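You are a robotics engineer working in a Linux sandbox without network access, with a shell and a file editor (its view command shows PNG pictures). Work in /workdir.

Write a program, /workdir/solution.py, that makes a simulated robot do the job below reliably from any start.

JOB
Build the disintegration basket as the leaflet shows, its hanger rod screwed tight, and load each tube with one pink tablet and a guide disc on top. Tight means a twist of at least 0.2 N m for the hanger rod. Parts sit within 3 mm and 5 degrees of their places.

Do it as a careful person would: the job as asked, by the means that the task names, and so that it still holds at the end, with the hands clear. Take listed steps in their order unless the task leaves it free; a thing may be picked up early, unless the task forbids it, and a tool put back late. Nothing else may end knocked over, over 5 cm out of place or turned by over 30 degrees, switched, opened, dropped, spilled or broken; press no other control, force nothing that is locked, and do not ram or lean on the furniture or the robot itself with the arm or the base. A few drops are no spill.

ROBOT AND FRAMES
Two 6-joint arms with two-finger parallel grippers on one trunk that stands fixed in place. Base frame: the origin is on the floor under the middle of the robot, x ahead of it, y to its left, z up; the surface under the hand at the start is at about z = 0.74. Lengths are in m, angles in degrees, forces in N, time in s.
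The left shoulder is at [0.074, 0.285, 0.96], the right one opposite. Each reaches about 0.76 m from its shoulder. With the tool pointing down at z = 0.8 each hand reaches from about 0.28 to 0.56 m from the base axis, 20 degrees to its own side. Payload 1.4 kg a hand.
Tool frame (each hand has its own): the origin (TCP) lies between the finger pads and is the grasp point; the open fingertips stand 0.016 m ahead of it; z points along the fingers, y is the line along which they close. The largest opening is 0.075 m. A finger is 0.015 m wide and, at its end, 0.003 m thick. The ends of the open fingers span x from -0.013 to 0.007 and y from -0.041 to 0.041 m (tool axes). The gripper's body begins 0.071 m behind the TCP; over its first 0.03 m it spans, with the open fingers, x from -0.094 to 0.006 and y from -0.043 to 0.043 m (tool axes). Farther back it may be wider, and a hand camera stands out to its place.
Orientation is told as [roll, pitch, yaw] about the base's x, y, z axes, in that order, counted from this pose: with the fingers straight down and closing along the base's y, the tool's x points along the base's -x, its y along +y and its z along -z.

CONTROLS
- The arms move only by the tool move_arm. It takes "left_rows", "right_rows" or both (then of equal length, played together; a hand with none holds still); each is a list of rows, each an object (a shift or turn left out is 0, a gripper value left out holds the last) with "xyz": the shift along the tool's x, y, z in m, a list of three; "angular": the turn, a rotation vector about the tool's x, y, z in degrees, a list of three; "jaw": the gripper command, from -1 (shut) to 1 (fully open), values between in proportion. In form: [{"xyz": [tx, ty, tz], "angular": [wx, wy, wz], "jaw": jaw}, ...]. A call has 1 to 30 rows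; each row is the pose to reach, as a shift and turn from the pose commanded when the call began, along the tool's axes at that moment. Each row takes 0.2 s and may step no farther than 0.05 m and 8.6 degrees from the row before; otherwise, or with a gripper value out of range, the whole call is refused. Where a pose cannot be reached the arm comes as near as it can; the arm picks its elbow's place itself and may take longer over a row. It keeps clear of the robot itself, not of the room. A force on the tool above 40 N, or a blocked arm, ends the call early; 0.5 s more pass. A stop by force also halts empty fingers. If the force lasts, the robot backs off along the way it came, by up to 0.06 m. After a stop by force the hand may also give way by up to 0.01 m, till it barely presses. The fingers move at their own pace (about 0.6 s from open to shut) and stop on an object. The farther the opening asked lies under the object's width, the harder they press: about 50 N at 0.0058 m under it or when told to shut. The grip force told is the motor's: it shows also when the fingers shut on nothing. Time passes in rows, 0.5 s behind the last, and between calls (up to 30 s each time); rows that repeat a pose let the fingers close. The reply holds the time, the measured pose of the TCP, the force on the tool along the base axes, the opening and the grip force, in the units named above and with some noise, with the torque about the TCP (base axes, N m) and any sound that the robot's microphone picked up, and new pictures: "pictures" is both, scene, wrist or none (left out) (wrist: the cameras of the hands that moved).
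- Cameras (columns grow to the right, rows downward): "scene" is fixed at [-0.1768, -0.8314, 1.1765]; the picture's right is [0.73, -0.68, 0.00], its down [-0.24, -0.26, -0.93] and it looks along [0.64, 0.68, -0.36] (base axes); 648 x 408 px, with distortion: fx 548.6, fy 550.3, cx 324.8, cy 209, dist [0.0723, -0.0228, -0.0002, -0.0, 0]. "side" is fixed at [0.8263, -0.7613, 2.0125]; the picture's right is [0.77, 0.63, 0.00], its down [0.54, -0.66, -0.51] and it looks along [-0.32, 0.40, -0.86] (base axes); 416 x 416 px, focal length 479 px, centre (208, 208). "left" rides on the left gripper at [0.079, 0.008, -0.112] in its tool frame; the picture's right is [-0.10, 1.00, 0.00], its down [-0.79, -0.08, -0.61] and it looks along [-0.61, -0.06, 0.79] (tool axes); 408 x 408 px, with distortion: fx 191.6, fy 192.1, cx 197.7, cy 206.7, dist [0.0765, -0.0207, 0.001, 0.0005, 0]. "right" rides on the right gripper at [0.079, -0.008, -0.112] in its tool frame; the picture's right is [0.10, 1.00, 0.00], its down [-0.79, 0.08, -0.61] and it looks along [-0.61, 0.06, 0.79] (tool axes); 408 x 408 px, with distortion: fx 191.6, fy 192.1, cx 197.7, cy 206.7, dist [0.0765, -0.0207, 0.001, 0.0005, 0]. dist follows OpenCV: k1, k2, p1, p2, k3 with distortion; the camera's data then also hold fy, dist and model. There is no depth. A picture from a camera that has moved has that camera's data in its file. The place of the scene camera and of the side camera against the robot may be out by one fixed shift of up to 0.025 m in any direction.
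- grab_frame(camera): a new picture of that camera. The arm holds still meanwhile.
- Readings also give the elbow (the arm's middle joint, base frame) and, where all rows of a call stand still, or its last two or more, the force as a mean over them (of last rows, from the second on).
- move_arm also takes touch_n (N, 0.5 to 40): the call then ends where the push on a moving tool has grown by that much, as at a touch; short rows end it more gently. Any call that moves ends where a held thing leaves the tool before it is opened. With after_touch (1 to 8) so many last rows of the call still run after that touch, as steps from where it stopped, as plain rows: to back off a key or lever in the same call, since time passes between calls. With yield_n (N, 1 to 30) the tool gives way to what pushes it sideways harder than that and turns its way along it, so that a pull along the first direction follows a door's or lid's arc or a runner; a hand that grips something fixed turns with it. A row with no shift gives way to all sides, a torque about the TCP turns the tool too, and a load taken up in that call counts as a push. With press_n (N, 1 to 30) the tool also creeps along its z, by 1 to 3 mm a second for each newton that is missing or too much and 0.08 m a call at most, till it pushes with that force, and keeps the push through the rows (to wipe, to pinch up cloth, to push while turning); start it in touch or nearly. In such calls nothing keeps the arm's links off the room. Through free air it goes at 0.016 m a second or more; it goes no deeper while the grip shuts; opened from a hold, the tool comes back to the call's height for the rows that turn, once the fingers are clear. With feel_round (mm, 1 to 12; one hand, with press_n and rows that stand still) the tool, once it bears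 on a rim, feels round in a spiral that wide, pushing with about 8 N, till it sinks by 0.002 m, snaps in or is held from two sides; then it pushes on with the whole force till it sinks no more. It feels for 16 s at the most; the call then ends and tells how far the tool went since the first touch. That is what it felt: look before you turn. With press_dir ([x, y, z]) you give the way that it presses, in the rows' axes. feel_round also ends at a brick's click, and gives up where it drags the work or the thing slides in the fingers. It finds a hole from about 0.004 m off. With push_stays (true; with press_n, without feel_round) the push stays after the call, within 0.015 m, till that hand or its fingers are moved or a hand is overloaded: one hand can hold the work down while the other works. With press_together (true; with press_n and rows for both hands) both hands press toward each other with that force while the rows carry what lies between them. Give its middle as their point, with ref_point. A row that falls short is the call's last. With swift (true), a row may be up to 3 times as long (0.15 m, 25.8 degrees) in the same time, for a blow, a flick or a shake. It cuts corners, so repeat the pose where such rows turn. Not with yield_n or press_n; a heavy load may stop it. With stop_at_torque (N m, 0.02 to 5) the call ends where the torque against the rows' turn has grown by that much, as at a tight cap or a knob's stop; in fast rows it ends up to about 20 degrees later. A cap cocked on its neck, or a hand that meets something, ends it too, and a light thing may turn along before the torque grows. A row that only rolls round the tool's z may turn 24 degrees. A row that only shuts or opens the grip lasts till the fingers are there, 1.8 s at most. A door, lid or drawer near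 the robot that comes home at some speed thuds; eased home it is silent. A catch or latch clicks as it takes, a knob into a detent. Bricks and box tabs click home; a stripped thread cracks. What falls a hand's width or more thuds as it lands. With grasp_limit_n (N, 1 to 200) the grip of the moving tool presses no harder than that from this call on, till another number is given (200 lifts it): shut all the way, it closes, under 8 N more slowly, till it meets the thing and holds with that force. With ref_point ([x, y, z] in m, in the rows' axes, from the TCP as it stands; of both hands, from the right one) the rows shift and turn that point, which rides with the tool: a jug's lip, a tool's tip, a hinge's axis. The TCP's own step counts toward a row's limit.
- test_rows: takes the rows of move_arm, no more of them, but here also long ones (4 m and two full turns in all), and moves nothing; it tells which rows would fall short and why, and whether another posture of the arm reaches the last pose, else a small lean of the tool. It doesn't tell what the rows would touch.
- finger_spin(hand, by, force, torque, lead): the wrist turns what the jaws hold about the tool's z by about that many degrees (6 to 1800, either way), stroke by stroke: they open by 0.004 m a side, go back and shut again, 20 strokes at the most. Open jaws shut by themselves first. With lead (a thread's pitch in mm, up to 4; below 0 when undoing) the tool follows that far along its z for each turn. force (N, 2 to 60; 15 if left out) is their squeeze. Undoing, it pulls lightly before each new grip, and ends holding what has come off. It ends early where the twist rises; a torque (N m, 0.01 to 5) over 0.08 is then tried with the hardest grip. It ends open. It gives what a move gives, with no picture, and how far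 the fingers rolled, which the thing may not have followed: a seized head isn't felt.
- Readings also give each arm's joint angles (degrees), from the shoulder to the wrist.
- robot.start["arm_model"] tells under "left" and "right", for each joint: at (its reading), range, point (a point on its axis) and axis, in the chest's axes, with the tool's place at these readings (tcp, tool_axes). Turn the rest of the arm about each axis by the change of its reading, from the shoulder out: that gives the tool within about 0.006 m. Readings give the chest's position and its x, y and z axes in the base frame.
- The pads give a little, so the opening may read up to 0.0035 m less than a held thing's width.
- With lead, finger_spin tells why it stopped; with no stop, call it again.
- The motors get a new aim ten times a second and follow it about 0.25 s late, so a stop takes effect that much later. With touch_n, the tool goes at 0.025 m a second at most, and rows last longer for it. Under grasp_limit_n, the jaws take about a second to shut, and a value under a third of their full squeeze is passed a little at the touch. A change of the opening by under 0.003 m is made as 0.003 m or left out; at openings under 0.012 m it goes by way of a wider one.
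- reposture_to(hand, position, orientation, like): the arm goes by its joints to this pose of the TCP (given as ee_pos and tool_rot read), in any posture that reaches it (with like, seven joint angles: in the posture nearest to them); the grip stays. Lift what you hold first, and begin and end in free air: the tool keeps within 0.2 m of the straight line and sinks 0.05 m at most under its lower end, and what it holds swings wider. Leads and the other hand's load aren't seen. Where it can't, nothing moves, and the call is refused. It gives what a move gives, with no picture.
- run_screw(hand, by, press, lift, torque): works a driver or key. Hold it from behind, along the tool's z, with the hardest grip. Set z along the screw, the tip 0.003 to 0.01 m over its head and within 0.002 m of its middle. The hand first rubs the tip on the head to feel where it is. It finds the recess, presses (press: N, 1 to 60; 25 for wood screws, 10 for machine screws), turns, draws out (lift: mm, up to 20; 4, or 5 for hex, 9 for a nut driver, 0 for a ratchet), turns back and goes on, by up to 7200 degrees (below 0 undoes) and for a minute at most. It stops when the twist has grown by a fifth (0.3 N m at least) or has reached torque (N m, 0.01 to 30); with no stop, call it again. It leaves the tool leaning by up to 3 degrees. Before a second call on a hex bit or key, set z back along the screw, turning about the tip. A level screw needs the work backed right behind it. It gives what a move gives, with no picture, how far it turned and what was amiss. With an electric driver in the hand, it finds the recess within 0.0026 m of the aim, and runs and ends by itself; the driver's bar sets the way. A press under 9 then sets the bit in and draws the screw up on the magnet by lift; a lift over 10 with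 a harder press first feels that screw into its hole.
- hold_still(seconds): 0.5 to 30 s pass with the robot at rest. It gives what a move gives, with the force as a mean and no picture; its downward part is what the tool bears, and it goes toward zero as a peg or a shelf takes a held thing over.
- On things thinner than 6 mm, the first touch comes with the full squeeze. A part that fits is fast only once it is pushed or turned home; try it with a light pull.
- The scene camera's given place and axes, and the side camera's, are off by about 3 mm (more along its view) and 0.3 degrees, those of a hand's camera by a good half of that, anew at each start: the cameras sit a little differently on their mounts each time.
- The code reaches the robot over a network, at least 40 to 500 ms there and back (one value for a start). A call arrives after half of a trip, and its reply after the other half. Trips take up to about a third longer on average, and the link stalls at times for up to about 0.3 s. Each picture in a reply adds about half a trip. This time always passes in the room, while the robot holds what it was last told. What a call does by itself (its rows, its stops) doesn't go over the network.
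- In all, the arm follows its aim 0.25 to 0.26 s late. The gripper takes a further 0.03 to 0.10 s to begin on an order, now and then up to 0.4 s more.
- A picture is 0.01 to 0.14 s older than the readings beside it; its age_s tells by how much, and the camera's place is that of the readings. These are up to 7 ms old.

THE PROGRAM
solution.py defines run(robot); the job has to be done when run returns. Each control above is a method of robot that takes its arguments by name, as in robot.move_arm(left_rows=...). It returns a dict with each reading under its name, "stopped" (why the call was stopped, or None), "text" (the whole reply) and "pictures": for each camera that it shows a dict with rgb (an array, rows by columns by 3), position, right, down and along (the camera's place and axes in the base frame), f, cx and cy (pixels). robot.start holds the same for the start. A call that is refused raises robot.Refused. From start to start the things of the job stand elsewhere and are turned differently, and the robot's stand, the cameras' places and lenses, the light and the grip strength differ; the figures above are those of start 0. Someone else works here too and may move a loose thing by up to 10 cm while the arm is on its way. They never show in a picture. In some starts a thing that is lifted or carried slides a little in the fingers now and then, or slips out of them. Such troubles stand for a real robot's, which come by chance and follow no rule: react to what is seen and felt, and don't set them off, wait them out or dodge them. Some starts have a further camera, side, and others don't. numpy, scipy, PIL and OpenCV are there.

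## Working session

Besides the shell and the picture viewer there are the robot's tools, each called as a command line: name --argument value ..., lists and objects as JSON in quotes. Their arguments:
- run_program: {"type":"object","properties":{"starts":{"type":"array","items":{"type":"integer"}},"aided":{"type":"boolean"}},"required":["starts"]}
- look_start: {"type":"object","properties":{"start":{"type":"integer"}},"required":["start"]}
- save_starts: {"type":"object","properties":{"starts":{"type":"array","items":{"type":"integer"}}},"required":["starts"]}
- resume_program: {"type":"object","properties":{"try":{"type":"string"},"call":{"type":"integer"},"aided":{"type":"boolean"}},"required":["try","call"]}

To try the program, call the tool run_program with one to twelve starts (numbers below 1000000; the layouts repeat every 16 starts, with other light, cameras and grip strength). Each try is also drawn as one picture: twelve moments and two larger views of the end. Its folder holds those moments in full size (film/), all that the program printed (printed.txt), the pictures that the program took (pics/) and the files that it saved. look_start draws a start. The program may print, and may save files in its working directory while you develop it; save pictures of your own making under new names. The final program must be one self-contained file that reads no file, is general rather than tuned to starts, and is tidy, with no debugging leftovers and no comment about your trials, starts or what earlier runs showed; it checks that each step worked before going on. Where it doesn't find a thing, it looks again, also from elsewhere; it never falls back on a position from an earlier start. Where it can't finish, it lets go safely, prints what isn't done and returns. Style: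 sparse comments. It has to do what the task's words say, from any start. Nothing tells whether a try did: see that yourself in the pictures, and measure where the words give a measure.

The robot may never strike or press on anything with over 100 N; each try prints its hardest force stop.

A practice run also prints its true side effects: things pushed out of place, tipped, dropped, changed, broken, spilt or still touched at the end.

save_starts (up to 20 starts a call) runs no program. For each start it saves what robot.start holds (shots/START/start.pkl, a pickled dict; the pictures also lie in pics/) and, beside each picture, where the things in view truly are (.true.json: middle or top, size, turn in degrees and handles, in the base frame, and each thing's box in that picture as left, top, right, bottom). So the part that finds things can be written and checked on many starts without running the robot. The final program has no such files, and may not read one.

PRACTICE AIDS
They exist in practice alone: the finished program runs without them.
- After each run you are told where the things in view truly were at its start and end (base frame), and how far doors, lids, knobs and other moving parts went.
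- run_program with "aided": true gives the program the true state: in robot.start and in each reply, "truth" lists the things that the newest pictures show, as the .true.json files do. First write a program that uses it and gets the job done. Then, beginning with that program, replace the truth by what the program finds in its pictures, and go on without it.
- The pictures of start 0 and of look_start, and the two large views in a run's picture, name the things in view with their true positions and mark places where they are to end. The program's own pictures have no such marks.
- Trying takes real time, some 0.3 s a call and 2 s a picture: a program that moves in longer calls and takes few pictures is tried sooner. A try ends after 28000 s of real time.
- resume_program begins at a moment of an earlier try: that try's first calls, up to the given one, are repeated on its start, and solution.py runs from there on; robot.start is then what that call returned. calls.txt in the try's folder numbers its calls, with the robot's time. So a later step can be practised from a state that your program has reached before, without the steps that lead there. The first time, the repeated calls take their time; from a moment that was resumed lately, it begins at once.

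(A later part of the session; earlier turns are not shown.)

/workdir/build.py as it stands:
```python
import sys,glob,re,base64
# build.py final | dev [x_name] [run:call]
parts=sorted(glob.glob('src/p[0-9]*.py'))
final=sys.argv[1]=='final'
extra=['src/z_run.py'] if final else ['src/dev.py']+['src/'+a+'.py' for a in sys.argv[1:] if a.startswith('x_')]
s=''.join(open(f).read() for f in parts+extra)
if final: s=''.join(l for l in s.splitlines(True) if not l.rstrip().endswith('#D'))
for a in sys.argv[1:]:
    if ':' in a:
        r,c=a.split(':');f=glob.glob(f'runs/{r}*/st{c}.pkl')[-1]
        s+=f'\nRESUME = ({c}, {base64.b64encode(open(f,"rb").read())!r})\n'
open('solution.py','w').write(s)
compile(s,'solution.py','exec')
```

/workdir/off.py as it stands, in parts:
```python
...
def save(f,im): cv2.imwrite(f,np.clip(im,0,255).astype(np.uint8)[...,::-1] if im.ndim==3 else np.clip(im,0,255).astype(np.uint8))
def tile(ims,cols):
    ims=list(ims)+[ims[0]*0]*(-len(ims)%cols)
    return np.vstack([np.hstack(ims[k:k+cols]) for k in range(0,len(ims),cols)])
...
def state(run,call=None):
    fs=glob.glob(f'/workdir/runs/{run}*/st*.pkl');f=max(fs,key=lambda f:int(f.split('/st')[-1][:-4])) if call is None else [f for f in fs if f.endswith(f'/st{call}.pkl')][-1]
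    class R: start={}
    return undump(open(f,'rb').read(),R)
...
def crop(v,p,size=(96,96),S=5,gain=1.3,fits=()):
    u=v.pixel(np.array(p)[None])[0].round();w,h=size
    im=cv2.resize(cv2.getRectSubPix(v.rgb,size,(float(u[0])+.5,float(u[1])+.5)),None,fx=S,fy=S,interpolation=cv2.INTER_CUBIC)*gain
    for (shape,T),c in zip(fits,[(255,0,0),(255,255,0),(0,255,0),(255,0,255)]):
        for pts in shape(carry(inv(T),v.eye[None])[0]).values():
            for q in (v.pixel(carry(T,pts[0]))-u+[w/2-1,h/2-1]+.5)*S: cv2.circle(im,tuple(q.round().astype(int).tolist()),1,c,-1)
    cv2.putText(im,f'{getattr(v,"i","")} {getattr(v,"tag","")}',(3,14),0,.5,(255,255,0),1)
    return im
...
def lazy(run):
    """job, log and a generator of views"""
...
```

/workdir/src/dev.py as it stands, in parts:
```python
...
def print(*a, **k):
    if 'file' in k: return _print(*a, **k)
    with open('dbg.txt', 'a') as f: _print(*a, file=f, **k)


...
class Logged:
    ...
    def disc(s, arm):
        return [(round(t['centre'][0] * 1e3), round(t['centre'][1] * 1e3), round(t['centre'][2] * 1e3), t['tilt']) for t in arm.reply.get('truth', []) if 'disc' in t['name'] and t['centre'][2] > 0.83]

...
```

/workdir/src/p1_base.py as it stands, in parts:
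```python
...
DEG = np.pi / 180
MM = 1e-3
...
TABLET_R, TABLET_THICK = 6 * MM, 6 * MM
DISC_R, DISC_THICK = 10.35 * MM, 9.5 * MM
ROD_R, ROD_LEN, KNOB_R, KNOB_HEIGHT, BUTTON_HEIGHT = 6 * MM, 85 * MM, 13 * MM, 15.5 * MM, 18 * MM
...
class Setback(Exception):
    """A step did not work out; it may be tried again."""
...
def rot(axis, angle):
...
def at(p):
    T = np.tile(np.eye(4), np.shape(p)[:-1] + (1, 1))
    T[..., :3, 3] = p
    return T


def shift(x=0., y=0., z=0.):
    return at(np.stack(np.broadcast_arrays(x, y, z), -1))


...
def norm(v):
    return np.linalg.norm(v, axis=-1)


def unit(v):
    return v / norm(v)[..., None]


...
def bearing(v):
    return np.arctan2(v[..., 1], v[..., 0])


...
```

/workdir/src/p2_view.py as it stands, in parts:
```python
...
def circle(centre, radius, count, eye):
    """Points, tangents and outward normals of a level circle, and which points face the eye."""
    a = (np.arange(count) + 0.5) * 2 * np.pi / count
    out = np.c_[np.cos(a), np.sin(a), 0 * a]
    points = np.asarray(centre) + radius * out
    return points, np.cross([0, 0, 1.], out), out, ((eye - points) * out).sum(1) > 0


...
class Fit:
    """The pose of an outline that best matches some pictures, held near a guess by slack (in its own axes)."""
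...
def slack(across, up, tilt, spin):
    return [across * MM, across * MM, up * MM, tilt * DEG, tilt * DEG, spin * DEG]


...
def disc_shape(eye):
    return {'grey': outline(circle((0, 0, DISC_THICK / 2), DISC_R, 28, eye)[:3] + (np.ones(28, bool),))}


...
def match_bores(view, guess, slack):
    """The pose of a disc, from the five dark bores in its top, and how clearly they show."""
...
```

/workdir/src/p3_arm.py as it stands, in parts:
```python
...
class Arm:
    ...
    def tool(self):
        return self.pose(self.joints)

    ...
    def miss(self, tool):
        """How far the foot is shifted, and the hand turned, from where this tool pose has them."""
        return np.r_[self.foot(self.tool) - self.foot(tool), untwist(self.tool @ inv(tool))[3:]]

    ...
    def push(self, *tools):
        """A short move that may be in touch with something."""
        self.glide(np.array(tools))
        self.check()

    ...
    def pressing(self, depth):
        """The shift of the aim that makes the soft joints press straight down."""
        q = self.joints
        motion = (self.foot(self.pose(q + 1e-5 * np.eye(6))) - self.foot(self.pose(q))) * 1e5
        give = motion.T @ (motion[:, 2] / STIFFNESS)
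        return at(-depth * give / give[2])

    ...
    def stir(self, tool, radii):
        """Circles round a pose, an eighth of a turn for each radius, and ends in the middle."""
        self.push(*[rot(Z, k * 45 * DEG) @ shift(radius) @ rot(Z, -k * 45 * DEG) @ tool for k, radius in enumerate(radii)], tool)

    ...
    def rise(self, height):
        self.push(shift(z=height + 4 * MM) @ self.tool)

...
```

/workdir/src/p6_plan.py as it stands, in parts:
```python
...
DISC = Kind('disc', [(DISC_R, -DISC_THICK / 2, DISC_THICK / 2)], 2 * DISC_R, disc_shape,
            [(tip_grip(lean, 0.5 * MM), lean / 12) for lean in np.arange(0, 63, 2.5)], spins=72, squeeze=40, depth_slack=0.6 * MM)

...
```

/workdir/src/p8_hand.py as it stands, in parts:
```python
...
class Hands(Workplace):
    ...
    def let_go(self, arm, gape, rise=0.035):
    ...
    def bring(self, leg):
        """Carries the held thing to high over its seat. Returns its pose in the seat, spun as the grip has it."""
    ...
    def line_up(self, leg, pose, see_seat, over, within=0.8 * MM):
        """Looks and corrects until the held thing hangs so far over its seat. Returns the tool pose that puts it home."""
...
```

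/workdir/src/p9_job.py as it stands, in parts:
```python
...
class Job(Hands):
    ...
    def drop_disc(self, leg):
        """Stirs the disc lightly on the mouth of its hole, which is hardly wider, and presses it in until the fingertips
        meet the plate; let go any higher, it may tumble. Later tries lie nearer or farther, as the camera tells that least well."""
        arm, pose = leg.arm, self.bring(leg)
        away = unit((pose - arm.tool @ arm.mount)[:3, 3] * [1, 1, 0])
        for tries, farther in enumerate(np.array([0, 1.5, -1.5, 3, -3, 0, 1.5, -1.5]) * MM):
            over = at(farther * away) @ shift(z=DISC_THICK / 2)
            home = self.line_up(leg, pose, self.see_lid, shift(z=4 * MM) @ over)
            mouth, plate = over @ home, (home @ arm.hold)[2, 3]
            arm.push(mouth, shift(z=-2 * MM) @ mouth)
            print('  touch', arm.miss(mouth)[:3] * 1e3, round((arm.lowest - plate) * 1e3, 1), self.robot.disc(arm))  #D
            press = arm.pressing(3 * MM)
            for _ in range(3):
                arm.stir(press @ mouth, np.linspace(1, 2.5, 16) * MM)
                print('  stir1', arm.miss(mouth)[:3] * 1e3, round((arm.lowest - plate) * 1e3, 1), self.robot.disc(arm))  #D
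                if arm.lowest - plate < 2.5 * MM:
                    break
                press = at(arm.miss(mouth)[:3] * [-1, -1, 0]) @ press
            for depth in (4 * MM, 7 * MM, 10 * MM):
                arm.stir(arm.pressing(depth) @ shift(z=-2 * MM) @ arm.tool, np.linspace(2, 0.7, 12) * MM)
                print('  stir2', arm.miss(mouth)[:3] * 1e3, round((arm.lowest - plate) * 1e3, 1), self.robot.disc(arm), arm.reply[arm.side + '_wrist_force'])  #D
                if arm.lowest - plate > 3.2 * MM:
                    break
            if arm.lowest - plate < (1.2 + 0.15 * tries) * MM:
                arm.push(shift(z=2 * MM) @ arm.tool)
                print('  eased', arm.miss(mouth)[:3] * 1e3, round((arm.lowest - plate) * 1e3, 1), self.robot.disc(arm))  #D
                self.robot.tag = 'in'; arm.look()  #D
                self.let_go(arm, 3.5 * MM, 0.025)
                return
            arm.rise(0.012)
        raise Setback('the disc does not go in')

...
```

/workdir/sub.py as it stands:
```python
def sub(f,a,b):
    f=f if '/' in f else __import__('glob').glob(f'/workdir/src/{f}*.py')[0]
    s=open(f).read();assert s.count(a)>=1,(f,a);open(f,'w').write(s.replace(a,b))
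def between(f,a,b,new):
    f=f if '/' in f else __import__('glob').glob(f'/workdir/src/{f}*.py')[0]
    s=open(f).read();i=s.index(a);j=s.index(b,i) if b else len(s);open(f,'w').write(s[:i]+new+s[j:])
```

```bash
cd /workdir; python3 t84.py 037_start85 036_start58 036_start43; grep -E "DISC|sight disc|tips|width|load|touch|stir|eased|DOWN" runs/037_start85/dbg.txt | cut -c1-170 | head -120
```

```text
037_start85
   930 r L31 before [ 2.5 -1.8  0.1] shut [3.3 0.5 1.3] up [ 2.7 -0.1  0.7] over lid [2.4 0.3 0.4]
   971 r L30 before [ 2.3 -1.7  0.3] shut [3.  0.1 1.8] up [2.8 0.9 1. ] over lid [2.1 0.2 0.5]
   1006 r L33 before [ 1.8 -2.4  0.6] shut [ 0.9 -0.6  0.2] up [ 0.1  1.1 -0.8] over lid [ 0.4  0.6 -1.1]
   1064 r L31 before [3.4 1.3 0.6] shut [3.1 1.4 0.9] up [ 2.3  1.1 -0.2] over lid [ 2.3  0.4 -0.8]
   1187 r L30 before [] shut [] up [] over lid 
   1230 r L33 before [ 3.  -2.   1.5] shut [ 2.9 -0.   2.2] up [3.1 0.4 1.1] over lid [3.5 1.  1.3]
036_start58
   735 r L20 before [6.1 0.2 0.4] shut [ 5.  -0.6  0.7] up [ 4.8 -0.5  0. ] over lid [4.7 0.2 0.3]
   777 l L30 before [5.6 0.7 1.7] shut [5.1 0.8 1.5] up [4.5 1.2 1.4] over lid [ 4.4 -0.   1.4]
   814 r L21 before [4.3 0.1 0.9] shut [ 3.9 -0.6  1.3] up [ 3.4 -0.4  0.7] over lid [ 2.3 -0.3  0.6]
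   857 l L35 before [ 4.6  1.2 -0.3] shut [15.6  1.4 -0.5] up [14.2  1.7 -0.9] over lid 
   886 r L20 before [5.6 1.9 0.5] shut [5.5 0.8 0.8] up [4.9 0.3 0.5] over lid [ 4.3 -0.2  0.2]
   930 r L20 before [] shut [] up [] over lid 
   965 r L20 before [ 6.5 -1.2  1.5] shut [ 5.2 -0.7  1.8] up [ 5.2 -0.3  0.4] over lid [3.9 0.1 0.8]
036_start43
   635 r L20 before [ 7.6 -1.6  0.6] shut [7.8 0.3 1.3] up [ 7.1 -0.9  0.8] over lid [4.7 0.8 1. ]
   692 r L20 before [8.  1.4 0.5] shut [7.9 1.5 1. ] up [7.8 1.1 0.1] over lid [3.6 0.  0.8]
   720 r L20 before [ 8.8  0.9 -0.8] shut [ 8.2  2.3 -0.3] up [ 8.2  0.4 -1.8] over lid [ 5.5  0.2 -0.2]
   770 r L20 before [ 6.2 -1.4  0.6] shut [ 6.4 -0.8  1.5] up [ 6.2 -0.7  0. ] over lid [4.8 1.7 0.7]
   829 r L20 before [ 8.6  2.6 -0.7] shut [ 8.9  2.6 -0.1] up [ 8.5  2.5 -0.6] over lid [2.3 1.9 0.4]
   858 r L20 before [] shut [] up [] over lid 
DISC 2 [ 546.03 -308.95  758.93] ('right', 6.7, True, 30, 30) call 917
  sight disc 0.96 27 [-0.85 -0.12 -0.84] -0.5
  sight disc 0.89 25 [-0.33  0.15 -0.43] 0.0
  tips 5.952590931808634 [0.51 0.21 0.69]
  width 0.0193 37.7
  load 0.12 [ 0.27 -0.11  1.47] [ 0.61 -0.37 -0.36]
  load 0.1 [0.02 0.11 0.13] [ 0.01  0.3  -0.  ]
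  touch [-0.24  0.24  0.02] 3.0 [(524, -73, 845, 2)]
  stir1 [-1.69 -0.43 -2.37] 0.6 [(523, -75, 843, 2)]
  stir2 [-1.53 -0.64 -3.28] -0.3 [(523, -75, 842, 2)] [-1.8, -1.1, 1.5]
  stir2 [-1.58 -0.58 -3.63] -0.6 [(523, -75, 842, 3)] [-1.9, -1.6, 1.9]
  stir2 [-1.58 -0.46 -3.73] -0.7 [(523, -75, 842, 4)] [-1.0, -0.2, 3.8]
  eased [-1.86 -0.64 -2.87] 0.1 [(522, -75, 842, 4)]
  DOWN 0.04 0.61 [ -1.63   1.   105.36] [('e disc', 0.771), ('tablet', 0.763)]
DISC 1 [ 539.62 -401.07  759.  ] ('right', 8.1, True, 30, 30) call 956
  sight disc 0.96 27 [-1.53  0.53 -0.84] -0.2
  sight disc 1.0 28 [-0.22 -0.19 -0.26] 0.3
  tips 5.5481256624346456 [0.87 0.33 0.3 ]
  width 0.0193 38.3
  load 0.06 [-0.01 -0.07  0.79] [-0.09  0.56  0.05]
  load 0.05 [-0.24  0.15  0.21] [-0.38  0.01  0.22]
  touch [-0.53  0.14 -1.46] 1.8 [(524, -44, 844, 1)]
  stir1 [-0.1   0.51  1.96] 5.0 [(524, -44, 847, 1)]
  stir1 [0.26 0.63 0.75] 3.8 [(524, -44, 846, 1)]
  stir1 [-0.06  0.23  1.26] 4.3 [(524, -45, 846, 1)]
  stir2 [-0.12  0.17 -0.32] 2.6 [(524, -45, 845, 3)] [0.6, -0.4, -0.2]
  stir2 [-0.35 -0.22 -2.64] 0.0 [(523, -44, 843, 4)] [-0.7, -1.7, 1.6]
  stir2 [ 0.64 -1.53 -2.67] -0.4 [(524, -44, 843, 6)] [1.0, 0.6, 2.4]
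  eased [ 0.82 -1.24 -2.06] 0.2 [(524, -44, 843, 6)]
  DOWN -0.0 0.39 [ -1.01   0.93 165.02] [('tablet', 0.763), ('e disc', 0.771)]
DISC 3 [ 549.05 -263.02  758.79] ('right', 9.3, True, 32, 32) call 995
  sight disc 1.0 28 [-0.56 -0.29 -0.63] -0.5
  sight disc 0.93 26 [-0.39  0.15 -0.52] -0.3
  tips 5.5476568428306186 [0.82 0.7  0.29]
  width 0.0193 37.6
  load 0.06 [-0.07  0.16  1.2 ] [-0.11 -0.56  0.07]
  load 0.07 [-0.1   0.33  1.05] [-0.26 -0.3   0.17]
  touch [-0.38  0.71  0.96] 5.8 [(548, -88, 846, 0)]
  stir1 [-0.03  1.6   0.97] 5.7 [(549, -86, 846, 1)]
  stir1 [-0.45  1.37  1.04] 5.8 [(548, -87, 846, 1)]
  stir1 [-1.1   1.32  0.73] 5.5 [(548, -88, 846, 1)]
  stir2 [-0.05  1.87  0.97] 5.6 [(549, -87, 846, 1)] [3.1, 0.6, 1.8]
  load 0.08 [ 0.11  0.23 -0.09] [-0.07 -0.2   0.05]
  load 0.1 [-0.09  0.23 -0.13] [-0.32  0.56  0.2 ]
  load 0.12 [ 0.01 -0.25  0.18] [-0.21  0.48  0.13]
  touch [1.2  2.23 0.75] 5.4 [(550, -85, 846, 2)]
  stir1 [-0.1   2.55  0.79] 5.4 [(549, -85, 846, 3)]
  stir1 [-0.86  1.01  0.6 ] 5.2 [(548, -87, 846, 3)]
  stir1 [-0.23  0.    0.46] 5.1 [(549, -88, 846, 3)]
  stir2 [1.02 1.21 0.35] 4.8 [(550, -86, 846, 4)] [7.5, 1.7, 3.3]
  load 0.13 [0.07 0.14 0.01] [-0.13 -0.91  0.1 ]
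  load 0.1 [-0.04 -0.23  0.11] [ 0.36  0.96 -0.25]
  touch [-0.3   1.3  -0.82] 3.8 [(549, -89, 844, 2)]
  stir1 [-0.42  0.46 -4.04] 0.5 [(549, -91, 841, 2)]
  stir2 [ 0.53  0.47 -5.02] -0.6 [(550, -91, 841, 2)] [1.5, -0.3, 2.5]
  stir2 [ 0.77  0.64 -5.36] -1.1 [(550, -91, 840, 3)] [1.0, 0.4, 3.9]
  stir2 [ 0.42  1.36 -5.54] -1.4 [(550, -91, 840, 4)] [1.8, 0.1, 4.8]
  eased [ 0.59  1.53 -4.76] -0.6 [(550, -91, 841, 4)]
  DOWN 0.04 0.35 [ -2.62   0.97 169.55] [('e disc', 0.771), ('tablet', 0.763)]
DISC 5 [ 542.99 -355.1   758.89] ('right', 10.3, True, 30, 30) call 1053
  sight disc 0.89 25 [-1.16 -0.17 -0.88] -0.3
  sight disc 0.96 27 [-0.24  0.3  -0.33] 0.1
  tips 5.462102189434849 [-0.05 -0.3   0.2 ]
  width 0.0193 34.1
  touch [1.09 0.47 2.87] 8.1 [(580, -41, 849, 0)]
  stir1 [ 1.08 -0.17  1.1 ] 6.3 [(581, -43, 848, 1)]
  stir1 [ 0.11 -0.65 -0.1 ] 5.1 [(580, -44, 846, 2)]
  stir1 [ 0.51 -0.48  0.4 ] 5.6 [(581, -43, 847, 2)]
  stir2 [ 1.96 -0.29 -0.62] 4.6 [(582, -43, 846, 3)] [2.0, 1.0, 1.2]
  touch [ 1.4  -0.01  1.4 ] 6.6 [(582, -41, 848, 2)]
  stir1 [ 0.99 -0.26  0.82] 6.0 [(582, -42, 847, 3)]
  stir1 [ 0.33 -0.64  0.45] 5.6 [(581, -42, 847, 3)]
  stir1 [-0.25 -0.95 -0.46] 4.7 [(581, -42, 846, 3)]
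  stir2 [ 1.42 -0.02 -0.45] 4.7 [(583, -41, 846, 4)] [2.9, 1.0, 1.6]
  touch [ 0.77  0.1  -0.41] 4.8 [(579, -42, 846, 3)]
  stir1 [ 0.16 -0.97 -1.45] 3.7 [(578, -43, 844, 3)]
  stir1 [-0.6  -0.84 -1.04] 4.1 [(577, -43, 845, 3)]
  stir1 [ 0.79 -0.3  -0.24] 4.9 [(578, -43, 846, 3)]
  stir2 [ 0.7  -0.96 -1.25] 3.9 [(578, -43, 845, 4)] [5.8, 2.7, 3.0]
  touch [0.52 0.69 0.01] 5.1 [(583, -40, 846, 3)]
  stir1 [ 0.56  1.28 -0.21] 4.9 [(584, -41, 846, 4)]
  stir1 [-0.18  0.8   0.01] 5.2 [(582, -41, 846, 4)]
  stir1 [0.21 0.02 0.01] 5.2 [(583, -42, 846, 4)]
  stir2 [ 1.94  0.93 -0.43] 4.8 [(585, -41, 846, 5)] [-2.4, -0.3, 2.1]
  touch [ 0.66 -0.33 -0.8 ] 4.4 [(577, -44, 846, 3)]
  stir1 [ 0.65 -0.21 -1.16] 4.0 [(578, -44, 845, 4)]
  stir1 [-0.48 -0.8  -2.44] 2.7 [(577, -45, 844, 4)]
  stir1 [-0.44 -0.86 -3.27] 1.9 [(577, -45, 843, 4)]
  stir2 [ 0.18 -0.48 -4.96] 0.2 [(577, -45, 842, 5)] [1.1, 0.9, 2.3]
  stir2 [ 0.36 -0.4  -5.39] -0.2 [(577, -44, 842, 6)] [-1.2, -0.6, 2.8]
  stir2 [ 0.53 -0.26 -5.57] -0.4 [(578, -44, 842, 7)] [-0.4, 0.1, 2.7]
  eased [ 0.55 -0.22 -4.66] 0.5 [(577, -44, 842, 7)]
  DOWN 0.05 0.55 [ -2.06   0.2  111.28] [('e disc', 0.771)]
DISC 0 [ 536.39 -447.12  758.95] ('right', 11.5, True, 30, 30) call 1176
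  sight disc 0.96 27 [-1.36  0.51 -0.86] -0.4
  sight disc 0.96 27 [-0.32 -0.51 -0.27] 0.2
  tips 4.5771258841539 [-0.71  0.4  -0.66]
  width 0.0193 37.7
  load 0.05 [ 0.37 -0.09  1.72] [-0.22 -0.21  0.13]
  load 0.07 [ 0.43 -0.13  1.65] [-0.23  0.2   0.13]
  load 0.04 [ 0.15  0.05 -0.09] [-0.15  0.31  0.08]
  touch [ 0.51 -0.21  1.07] 4.2 []
  stir1 [-1.25 -1.51 -1.01] 2.1 []
  stir2 [-1.76 -1.5  -2.52] 0.7 [] [-2.5, -1.2, -0.2]
  stir2 [-1.73 -1.19 -3.15] 0.0 [] [-3.2, -1.1, 0.7]
  stir2 [-1.34 -1.68 -3.19] -0.1 [] [-0.2, 0.0, 2.5]
  eased [-1.48 -1.7  -2.41] 0.7 []
  DOWN -0.01 0.34 [ -1.18   1.26 165.04] []
DISC 4 [ 552.58 -217.22  758.79] ('right', 12.3, True, 33, 32) call 1214
  sight disc 0.89 25 [-0.95 -0.25 -0.94] -0.5
  sight disc 0.75 21 [-0.43  0.49 -0.45] 0.1
  tips 4.798000517088753 [-0.52 -0.12 -0.45]
  width 0.0193 37.8
  load 0.04 [ 0.32 -0.04  1.25] [ 0.28  2.12 -0.17]
  load 0.11 [0.23 0.   1.16] [-0.25  2.25  0.16]
  load 0.08 [-0.06 -0.04  0.1 ] [ 0.1   0.03 -0.07]
  touch [ 0.02 -0.16 -0.05] 2.7 [(577, -72, 845, 2)]
  stir1 [-0.86  0.04 -1.23] 1.6 [(577, -73, 844, 3)]
  stir2 [-0.83  0.22 -1.74] 1.0 [(577, -74, 844, 3)] [-0.7, -0.1, 1.5]
  stir2 [-0.65 -0.06 -2.61] 0.1 [(577, -74, 843, 4)] [0.8, -1.2, 4.0]
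```

```bash
cd /workdir; cat > t85.py <<'EOF'
import sys,gc
exec(open('off.py').read())
# disc at the pick: outline fit and bores against the surveyed place, both held at the surveyed height
for run in sys.argv[1:]:
    job,gen,d=lazy(run);print(run)
    sts=sorted(int(f.split('/st')[-1][:-4]) for f in glob.glob(f'/workdir/runs/{run}*/st*.pkl'))
    s0=next(s for s in (state(run,n) for n in sts) if s.kind is DISC)
    discs=[t for t in s0.loose if t.kind is DISC];ims=[]
    for v in gen(tags=('hover','at')):
        c=(v.tool@shift(z=.014))[:3,3];t=min(discs,key=lambda t:norm((t.place-c)[:2]))
        if norm((t.place-c)[:2])>.02: continue
        f=Fit([v],disc_shape,t.pose,slack(4,.01,.01,.01),(6,4,3,2,1.5));p,cl=match_bores(v,t.pose,np.diag(slack(2.5,.01,.01,.01)))
        R=rot(Z,bearing(v.tool[:3,1])-np.pi/2)[:3,:3]
        print('  ',v.i,v.tag,'h%.0f'%((c-t.place)[2]*1e3),'el%.0f'%(np.arcsin(unit(v.eye-t.place)[2])/DEG),'outline',((f.place-t.place)@R*1e3)[:2].round(1),round(f.quality,2),'bores',((p[:3,3]-t.place)@R*1e3)[:2].round(1),round(cl,2))
        if len(ims)<6: ims.append(crop(v,t.place,(64,48),7,1.1,[(disc_shape,f.pose),(disc_shape,p)]))
    save('v/a.png',tile(ims,3))
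    del d;gc.collect()
EOF
python3 t85.py 036_start43 037_start85
```

```text
036_start43
   626 hover h39 el47 outline [-0.8 -0.9] 1.0 bores [ 0.3 -0.9] 0.2
   630 at h11 el41 outline [-1.5 -0.9] 1.0 bores [-0.1 -0.8] 0.11
   634 at h3 el39 outline [-1.7 -1. ] 0.68 bores [-0.4 -1.2] 0.19
   683 hover h38 el48 outline [-0.1 -0.6] 1.0 bores [ 0.9 -0.6] 0.2
   687 at h11 el41 outline [-1.1 -1.1] 0.96 bores [ 0.1 -1. ] 0.16
   691 at h3 el38 outline [-1.5 -0.9] 0.93 bores [ 0.1 -0.8] 0.1
   711 hover h38 el48 outline [ 0.8 -0.9] 1.0 bores [ 1.6 -0.9] 0.17
   715 at h11 el41 outline [ 0.2 -0.8] 1.0 bores [ 1.5 -0.7] 0.17
   719 at h4 el39 outline [-0.2 -0.7] 0.96 bores [ 1.3 -0.6] 0.13
   761 hover h37 el48 outline [-0.8 -0.7] 0.96 bores [ 0.2 -0.9] 0.2
   765 at h11 el41 outline [-1.9 -0.8] 0.79 bores [-0.4 -0.9] 0.18
   769 at h3 el39 outline [-1.7 -1.1] 0.5 bores [-0.3 -1.4] 0.2
   819 hover h38 el48 outline [ 0.7 -0.5] 1.0 bores [ 1.7 -0.4] 0.17
   823 at h10 el41 outline [ 0.7 -0.5] 0.96 bores [ 2.1 -0.4] 0.18
   828 at h4 el39 outline [ 0.3 -0.4] 1.0 bores [ 1.7 -0.3] 0.16
   848 hover h37 el47 outline [ 0.9 -0.5] 0.96 bores [ 2.  -0.5] 0.21
   852 at h11 el41 outline [-0.3 -0.5] 0.96 bores [ 1.  -0.5] 0.14
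   857 at h3 el39 outline [ 0.3 -0.6] 0.86 bores [ 1.8 -0.6] 0.15
037_start85
   919 hover h37 el41 outline [-1.8 -0.2] 1.0 bores [-0.7 -0.1] 0.16
   923 at h11 el32 outline [-3.2 -0.1] 0.93 bores [-1.5  0. ] 0.13
   929 at h4 el30 outline [-3.9 -0.5] 0.68 bores [-2.4 -1.2] 0.17
   958 hover h43 el42 outline [-2.5  0.2] 1.0 bores [-1.5  0.2] 0.12
   962 at h10 el32 outline [-3.6 -0.1] 1.0 bores [-1.8  0.1] 0.12
   970 at h4 el30 outline [-4.  -0.5] 0.89 bores [-2.2 -0.5] 0.13
   996 hover h36 el38 outline [-1.4 -0.3] 1.0 bores [-0.1 -0.3] 0.2
   1000 at h12 el30 outline [-3.  -0.2] 0.93 bores [-1.5 -0. ] 0.13
   1005 at h4 el28 outline [-3.3 -1.1] 0.71 bores [-1.6 -0.8] 0.1
   1055 hover h42 el42 outline [-2.1 -0.3] 0.89 bores [-1.  -0.3] 0.21
   1059 at h11 el32 outline [-3.4 -0.1] 0.96 bores [-1.8 -0.2] 0.17
   1063 at h4 el29 outline [-4.1 -0.5] 0.64 bores [-2.2 -0. ] 0.17
   1178 hover h43 el42 outline [-2.4  0.1] 0.96 bores [-1.3  0.1] 0.19
   1182 at h11 el32 outline [-3.5 -0.5] 0.96 bores [-1.8 -0.3] 0.14
   1186 at h3 el29 outline [-3.7 -0.6] 0.93 bores [-1.9 -0.4] 0.11
   1216 hover h41 el39 outline [-2.1 -0.1] 0.89 bores [-1.  -0.1] 0.19
   1220 at h12 el30 outline [-3.7  0.3] 0.75 bores [-1.8  0.4] 0.11
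   1229 at h3 el27 outline [-4.  -1.2] 0.57 bores [-1.9 -1. ] 0.13
```

View /workdir/v/a.png

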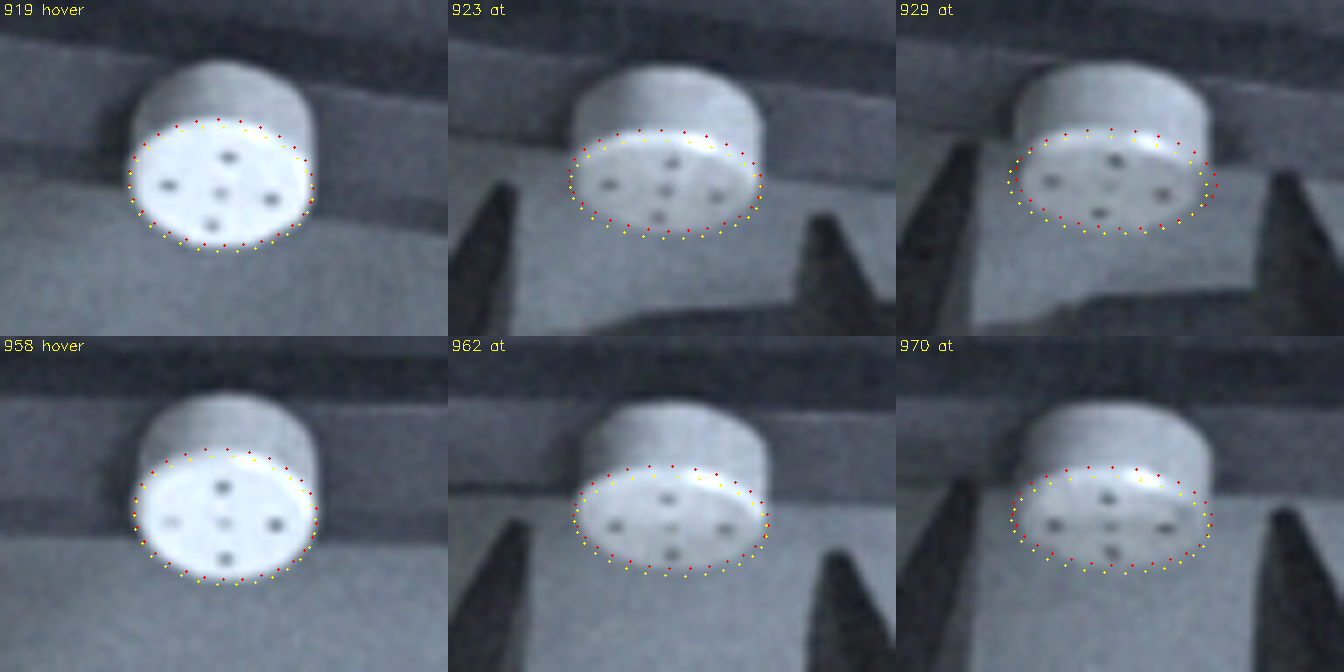

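```bash
cd /workdir; cat > e.py <<'EOF'
from sub import *
sub('p1',"DISC_R, DISC_THICK = 10.35 * MM, 9.5 * MM","DISC_R, DISC_THICK, CHAMFER = 10.35 * MM, 9.5 * MM, 1.3 * MM")
sub('p2',"circle((0, 0, DISC_THICK / 2), DISC_R, 28, eye)","circle((0, 0, DISC_THICK / 2 - CHAMFER), DISC_R, 28, eye)")
sub('p6',"squeeze=40, depth_slack=0.6 * MM","squeeze=40, depth_slack=1.5 * MM")
between('p9',"            for depth in (4 * MM, 7 * MM, 10 * MM):","            if arm.lowest - plate < (1.2",'''            for depth in (4 * MM, 7 * MM, 9 * MM):
                arm.stir(arm.pressing(depth) @ shift(z=-2 * MM) @ at(arm.miss(mouth)[:3]) @ mouth, np.linspace(2, 0.7, 12) * MM)
                print('  stir2', arm.miss(mouth)[:3] * 1e3, round((arm.lowest - plate) * 1e3, 1), self.robot.disc(arm), arm.reply[arm.side + '_wrist_force'])  #D
                if arm.lowest - plate > 3.2 * MM or (depth > 5 * MM and arm.lowest - plate < 0.8 * MM):
                    break
''')
sub('p9',"arm.push(shift(z=2 * MM) @ arm.tool)","arm.push(shift(z=2 * MM) @ at(arm.miss(mouth)[:3]) @ mouth)")
sub('p9',"[0, 1.5, -1.5, 3, -3, 0, 1.5, -1.5]","[0, -1.5, 1.5, -3, 3, 0, -1.5, 1.5]")
EOF
python3 e.py; python3 t85.py 037_start85 | head -8; python3 build.py dev x_disc 036_start85:917
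```

```text
037_start85
   919 hover h37 el41 outline [-0.3 -0.1] 0.96 bores [-0.7 -0.1] 0.16
   923 at h11 el32 outline [-1.1  0. ] 0.89 bores [-1.5  0. ] 0.13
   929 at h4 el30 outline [-1.6 -1.2] 0.68 bores [-2.4 -1.2] 0.17
   958 hover h43 el42 outline [-1.1  0.3] 0.96 bores [-1.5  0.2] 0.12
   962 at h10 el32 outline [-1.5  0. ] 1.0 bores [-1.8  0.1] 0.12
   970 at h4 el30 outline [-1.7 -0.4] 0.86 bores [-2.2 -0.5] 0.13
   996 hover h36 el38 outline [ 0.3 -0.2] 1.0 bores [-0.1 -0.3] 0.2
```

resume_program --try "036_start85" --call 917 --aided true

```text
start 85: the program ran to its end; ended at 2951 s after 286 calls; force stops 0; side effects: none; picture: runs/038_start85/film.png
truly, at the start (base frame, m): basket tube middle [0.432, 0.055, 0.779], turned 114.0 degrees; pink test tablet middle [0.371, -0.474, 0.743], turned 2.0 degrees; guide disc middle [0.553, -0.216, 0.759], turned -94.0 degrees; basket tube middle [0.708, 0.024, 0.753], turned -176.0 degrees; pink test tablet middle [0.474, -0.058, 0.746], turned -90.0 degrees; guide disc middle [0.55, -0.262, 0.759], turned -94.0 degrees; basket tube middle [0.664, -0.142, 0.779], turned 58.0 degrees; pink test tablet middle [0.714, -0.255, 0.743], turned 175.0 degrees; guide disc middle [0.547, -0.308, 0.759], turned -94.0 degrees; basket tube middle [0.738, 0.158, 0.753], turned -53.0 degrees; pink test tablet middle [0.371, -0.235, 0.743], turned 53.0 degrees; guide disc middle [0.544, -0.354, 0.759], turned -94.0 degrees; basket tube middle [0.577, 0.341, 0.779], turned -168.0 degrees; pink test tablet middle [0.406, -0.365, 0.743], turned -32.0 degrees; guide disc middle [0.54, -0.4, 0.759], turned -94.0 degrees; basket tube middle [0.373, -0.09, 0.779], turned 16.0 degrees
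truly, at the end (base frame, m): basket tube middle [0.576, -0.044, 0.799], turned 134.0 degrees; guide disc middle [0.577, -0.075, 0.771], turned -37.0 degrees; basket tube middle [0.55, -0.09, 0.799], turned -135.0 degrees; guide disc middle [0.549, -0.091, 0.771], turned -26.0 degrees; basket tube middle [0.523, -0.044, 0.799], turned 77.0 degrees; guide disc middle [0.523, -0.075, 0.771], turned -73.0 degrees; basket tube middle [0.55, -0.029, 0.799], turned 127.0 degrees; guide disc middle [0.577, -0.044, 0.771], turned -47.0 degrees; basket tube middle [0.523, -0.075, 0.799], turned 134.0 degrees; guide disc middle [0.523, -0.044, 0.771], turned -102.0 degrees; basket tube middle [0.576, -0.075, 0.799], turned 4.0 degrees; guide disc middle [0.55, -0.03, 0.771], turned -76.0 degrees; top plate middle [0.55, -0.06, 0.845], turned 90.0 degrees; hanger rod middle [0.55, -0.06, 0.83], turned -174.0 degrees; basket foot middle [0.55, -0.06, 0.765], turned -90.0 degrees; drying board middle [0.63, 0.17, 0.749], turned -81.0 degrees
undone []
```

```bash
cd /workdir; grep -E "DISC|tips|load|touch|stir|eased|DOWN|SETB" runs/038_start85/dbg.txt | cut -c1-130 | head -100; python3 t78.py 038_start85
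```

```text
DISC 2 [ 546.03 -308.95  758.93] ('right', 6.7, True, 30, 30) call 917
  tips 5.93575729998216 [1.09 0.33 0.68]
  load 0.11 [-0.65 -0.45  0.01] [-0.28  0.92  0.16]
  load 0.05 [0.19 0.16 0.2 ] [ 0.27 -1.75 -0.16]
  touch [ 0.65  0.25 -0.45] 5.1 [(524, -73, 845, 1)]
  stir1 [ 0.5  -0.34 -1.29] 4.2 [(523, -74, 845, 2)]
  stir1 [ 0.06 -0.29 -1.6 ] 3.8 [(523, -74, 844, 2)]
  stir1 [-0.11 -0.33 -1.8 ] 3.6 [(523, -74, 844, 2)]
  stir2 [ 0.1  -0.68 -2.09] 3.3 [(523, -75, 844, 2)] [0.6, 0.6, 2.6]
  load 0.07 [-0.19 -0.18  0.3 ] [ 0.43 -0.61 -0.26]
  load 0.08 [ 0.39  0.33 -0.23] [ 0.21 -1.09 -0.13]
  load 0.11 [-0.14 -0.09  0.11] [-0.44  0.26  0.25]
  touch [ 0.98 -0.3  -2.25] 3.0 [(522, -75, 843, 0)]
  stir1 [ 0.48 -0.2  -4.53] 0.7 [(522, -75, 841, 0)]
  stir2 [ 1.12 -0.24 -5.99] -0.7 [(523, -75, 839, 3)] [-1.5, -1.5, 1.7]
  stir2 [ 1.13 -0.09 -6.3 ] -1.0 [(523, -75, 839, 3)] [1.1, 0.2, 4.5]
  eased [ 0.59 -0.47 -5.31] -0.0 [(523, -75, 840, 3)]
  DOWN 0.04 0.44 [ -2.56   1.37 144.5 ] [('e disc', 0.771)]
DISC 1 [ 539.62 -401.07  759.  ] ('right', 8.1, True, 30, 30) call 962
  tips 5.570413918267038 [0.47 0.06 0.31]
  load 0.04 [ 0.62 -0.39 -0.38] [-0.02  1.89  0.01]
  load 0.02 [ 0.27 -0.41 -0.23] [-0.11  1.72  0.06]
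  touch [ 0.87 -0.11  0.99] 5.1 [(525, -45, 846, 1)]
  stir1 [ 0.76 -0.15  1.34] 5.4 [(525, -45, 847, 0)]
  stir1 [-0.29 -0.66  0.73] 4.8 [(524, -45, 846, 2)]
  stir1 [ 0.09 -0.26  1.13] 5.2 [(524, -45, 846, 3)]
  stir2 [ 0.43 -0.26 -1.05] 3.0 [(524, -45, 844, 3)] [1.9, 1.3, 0.5]
  stir2 [-0.11 -0.53 -2.3 ] 1.7 [(524, -45, 843, 4)] [0.9, 0.8, 2.3]
  stir2 [-0.04 -0.27 -4.26] -0.3 [(524, -44, 842, 4)] [1.2, 1.1, 2.7]
  eased [ 0.67 -0.01  0.51] 4.6 [(524, -44, 846, 3)]
  DOWN -0.01 0.36 [ -0.54  -0.05 172.82] [('e disc', 0.771)]
DISC 3 [ 549.05 -263.02  758.79] ('right', 9.3, True, 32, 32) call 998
  tips 4.8549974217981475 [ 0.22  0.33 -0.39]
  load 0.06 [-0.09 -1.01  0.08] [-0.31  1.77  0.19]
  load 0.11 [-0.06 -0.61 -0.15] [-0.88  1.57  0.55]
  touch [ 0.93  0.14 -0.28] 4.0 [(550, -89, 845, 2)]
  stir1 [ 0.82 -1.08 -0.03] 4.2 [(550, -91, 846, 3)]
  stir1 [ 1.5  -0.85  1.21] 5.4 [(550, -90, 847, 3)]
  stir1 [ 0.31 -1.24  1.03] 5.2 [(549, -90, 847, 3)]
  stir2 [ 0.12 -1.65 -2.44] 1.8 [(549, -91, 843, 3)] [-1.8, -0.9, -0.2]
  stir2 [ 0.78 -1.64 -4.71] -0.6 [(550, -91, 841, 3)] [0.6, -0.7, 0.3]
  eased [ 2.32 -1.1   0.17] 4.4 [(552, -91, 846, 3)]
  DOWN 0.05 0.34 [ -1.75   1.87 170.42] [('e disc', 0.771)]
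DISC 5 [ 542.99 -355.1   758.89] ('right', 10.3, True, 30, 30) call 1030
  tips 4.657813980100979 [-1.04  0.04 -0.59]
  touch [0.6  0.21 0.04] 5.0 [(578, -43, 845, 1)]
  stir1 [-0.7  -0.72 -1.37] 3.6 [(577, -44, 844, 0)]
  stir1 [-0.2  -0.54 -0.73] 4.3 [(578, -44, 845, 0)]
  stir1 [ 0.13 -0.81 -0.53] 4.5 [(578, -43, 845, 0)]
  stir2 [-0.1  -0.44 -1.65] 3.3 [(578, -44, 844, 1)] [-0.5, -0.1, 2.1]
  touch [0.23 0.08 0.82] 5.8 [(577, -43, 847, 0)]
  stir1 [ 0.37 -0.42  0.19] 5.1 [(577, -44, 846, 1)]
  stir1 [0.06 0.09 0.79] 5.7 [(576, -43, 846, 1)]
  stir1 [-0.23  0.49  0.39] 5.3 [(576, -43, 846, 1)]
  stir2 [-0.07  0.58 -1.  ] 3.9 [(577, -43, 844, 1)] [1.2, 0.6, 1.0]
  touch [0.9  0.33 0.49] 5.4 [(580, -42, 846, 1)]
  stir1 [1.91 0.92 0.27] 5.2 [(581, -41, 846, 2)]
  stir1 [-0.79 -0.36  0.29] 5.2 [(578, -43, 845, 2)]
  stir1 [-1.55 -0.91 -1.09] 3.9 [(578, -43, 845, 1)]
  stir2 [-1.53 -0.88 -1.81] 3.1 [(578, -44, 844, 2)] [0.4, 1.2, 1.4]
  stir2 [-1.3  -0.4  -2.36] 2.6 [(578, -43, 844, 3)] [0.9, 0.4, 2.7]
  stir2 [-1.99 -1.14 -4.77] 0.2 [(578, -44, 841, 3)] [-0.8, -0.8, 1.9]
  eased [-1.64 -0.98 -3.48] 1.5 [(576, -45, 842, 3)]
  DOWN 0.05 0.54 [ -1.27   1.59 109.5 ] [('e disc', 0.771), ('tablet', 0.763)]
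DISC 0 [ 536.39 -447.12  758.95] ('right', 11.5, True, 30, 30) call 1098
  tips 5.837597490133985 [0.23 0.3  0.59]
  load 0.07 [-0.49  0.1   0.65] [-0.13  0.33  0.08]
  load 0.06 [ 0.5   0.1  -0.24] [-0.34  0.07  0.2 ]
  load 0.05 [-0.82  0.06  0.52] [-0.52  0.42  0.3 ]
  load 0.06 [ 0.46 -0.03 -0.09] [-0.35 -0.92  0.21]
  load 0.05 [-0.09  0.08  0.08] [-0.2  -0.05  0.12]
  touch [0.82 0.72 0.36] 5.5 [(552, -27, 845, 0)]
  stir1 [-1.09 -0.49 -2.2 ] 3.0 [(550, -28, 843, 0)]
  stir1 [-0.35 -0.74 -1.33] 3.8 [(551, -28, 844, 1)]
  stir1 [-0.03 -0.06 -0.32] 4.9 [(551, -28, 845, 1)]
  stir2 [-0.57 -0.46 -1.36] 3.8 [(551, -28, 844, 1)] [0.1, 0.3, 1.6]
  load 0.08 [ 0.61  0.01 -0.21] [-0.3  -1.08  0.18]
  load 0.08 [-0.97  0.06  0.51] [-0.63  1.82  0.32]
  touch [-0.59 -0.7  -4.1 ] 0.5 [(550, -29, 841, 2)]
  stir1 [-0.91 -0.53 -2.38] 2.3 [(550, -29, 843, 2)]
  stir2 [-0.32 -0.78 -4.72] -0.0 [(550, -29, 840, 2)] [0.0, 0.1, 1.7]
  stir2 [-0.1  -0.94 -4.94] -0.2 [(550, -29, 840, 2)] [-3.6, -1.8, 1.2]
  eased [-0.54 -1.22 -2.78] 1.8 [(550, -29, 842, 2)]
  DOWN -0.01 0.34 [  0.02   1.34 162.51] [('tablet', 0.763), ('e disc', 0.771)]
DISC 4 [ 552.58 -217.22  758.79] ('right', 12.3, True, 33, 32) call 1164
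  tips 4.578468177788809 [ 0.43 -0.49 -0.67]
  load 0.2 [-0.47 -0.97 -0.06] [-0.75  1.18  0.48]
  load 0.12 [ 0.11  0.38 -0.21] [-0.36  0.    0.24]
  touch [ 0.12 -0.27  1.49] 5.7 [(577, -73, 847, 1)]
  stir1 [ 0.19 -0.88 -1.85] 2.3 [(577, -75, 844, 2)]
  stir2 [ 0.21 -1.02 -2.29] 1.8 [(577, -75, 843, 2)] [1.0, 0.5, 1.9]
  stir2 [ 0.39 -1.33 -4.03] 0.0 [(577, -75, 842, 3)] [0.6, 0.4, 1.0]
  eased [-0.35 -1.48 -1.76] 2.4 [(577, -75, 844, 2)]
  DOWN 0.04 0.43 [ -1.9    0.35 146.53] [('e disc', 0.771)]
038_start85
   959 2 r L31 move [1.  0.8 1.7] F [-3. -1.  0.] w19.0 -2:840/3 -1:840/3 0:771/0
   996 1 r L30 move [ 0.3  0.  -0.5] F [-1. -1. -1.] w19.3 -2:846/3 -1:846/3 0:771/2 95:771/5
   1027 3 r L35 move [ 0.6 -0.1  1. ] F [-3. -1. -1.] w19.3 -2:846/3 -1:846/3 0:771/0
   1095 5 r L30 move [1.1 0.6 2. ] F [-4. -1. -1.] w19.3 -2:842/3 -1:842/3 0:771/0
   1161 0 r L31 move [0.8 2.  0.5] F [-2. -1. -1.] w19.3 -2:842/2 -1:842/2 0:771/0
   1200 4 r L35 move [ 3.3 -1.3  1.7] F [-4. -0. -0.] w19.3 -2:844/2 -1:844/2 0:771/0
```

```bash
cd /workdir; cat > e.py <<'EOF'
from sub import *
between('p9',"    def drop_disc(self, leg):","    def over_hole",'''    def work_in(self, arm, mouth, plate):
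        """Stirs the held disc on the mouth of its hole, pressing ever harder, until the fingertips meet the plate."""
        arm.push(mouth, shift(z=-2 * MM) @ mouth)
        print('  touch', arm.miss(mouth)[:3] * 1e3, round((arm.lowest - plate) * 1e3, 1), self.robot.disc(arm))  #D
        centre = mouth
        for depth in np.array([3, 4, 6, 8, 10, 10]) * MM:
            miss = arm.miss(mouth)[:3]
            if arm.lowest - plate < 3 * MM:
                centre, radii = at(miss) @ shift(z=-2 * MM) @ mouth, np.linspace(2, 0.7, 12)
            else:
                centre, radii = at(miss * [-0.7, -0.7, 0]) @ centre, np.linspace(1, 2.5, 16)
            arm.stir(arm.pressing(depth) @ centre, radii * MM)
            print('  stir', arm.miss(mouth)[:3] * 1e3, round((arm.lowest - plate) * 1e3, 1), self.robot.disc(arm), arm.reply[arm.side + '_wrist_force'])  #D
            if depth > 3 * MM and arm.lowest - plate < 0.6 * MM:
                break

    def drop_disc(self, leg):
        """The hole is hardly wider than the disc, which may tumble if it is let go before it is well in.
        Later tries lie nearer or farther, as the camera tells that least well."""
        arm, pose = leg.arm, self.bring(leg)
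        away = unit((pose - arm.tool @ arm.mount)[:3, 3] * [1, 1, 0])
        for tries, farther in enumerate(np.array([0, -1.5, 1.5, -3, 3, 0, -1.5, 1.5]) * MM):
            over = at(farther * away) @ shift(z=DISC_THICK / 2)
            home = self.line_up(leg, pose, self.see_lid, shift(z=4 * MM) @ over)
            mouth, plate = over @ home, (home @ arm.hold)[2, 3]
            self.work_in(arm, mouth, plate)
            if arm.lowest - plate < (1.2 + 0.15 * tries) * MM:
                arm.push(arm.pressing(3 * MM) @ at(arm.miss(mouth)[:3]) @ mouth)
                print('  eased', arm.miss(mouth)[:3] * 1e3, round((arm.lowest - plate) * 1e3, 1), self.robot.disc(arm))  #D
                self.let_go(arm, 3.5 * MM, 0.025)
                return
            arm.rise(0.012)
        raise Setback('the disc does not go in')

''')
EOF
python3 e.py; python3 build.py dev; cat t75.py; cat s.sh g.sh
```

```text
import sys
exec(open('off.py').read())
# t75 [glob]: stops in the logs
for f in sorted(glob.glob(f'runs/{sys.argv[1] if len(sys.argv)>1 else "0"}*/log.pkl')):
    d=_pickle.load(open(f,'rb'))
    if not isinstance(d,dict): continue
    L=d['log'];f0=d.get('first',0);shut=None;n=0
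    for i,(name,kw,r) in enumerate(L):
        s='left' if 'left_rows' in kw else 'right' if 'right_rows' in kw else None
        if 'grasp_limit_n' in kw and kw['grasp_limit_n']<60: shut=(i,r['time'],np.array(r[s+'_ee_pos']));n+=1
        if r.get('stopped') and 'torque' not in r['stopped'] and 'force on' not in r['stopped']:
            print(f[5:16],i+f0,kw.get('tag'),'grip',n,'calls',i-shut[0],'s',round(r['time']-shut[1],1),(r[s+'_ee_pos']-shut[2])*1e3,len(kw[s+'_rows']),r['stopped'][:70])
    del d,L
#!/bin/bash
# s.sh run [pattern]: short log
grep -E "${2:-^[A-Z][A-Z]|^[a-z]}" runs/$1/dbg.txt | grep -v "^DUMP" | cut -c1-${3:-170}
#!/bin/bash
# g.sh run [from-regex]: compact debug log
sed 's/ \+/ /g' runs/$1/dbg.txt | awk -v p="${2:-.}" '$0~p{on=1} on{ if ($1=="glide") {sub(/\] lead.*/,"]"); print substr($0,1,60)} else print substr($0,1,120)}'
```

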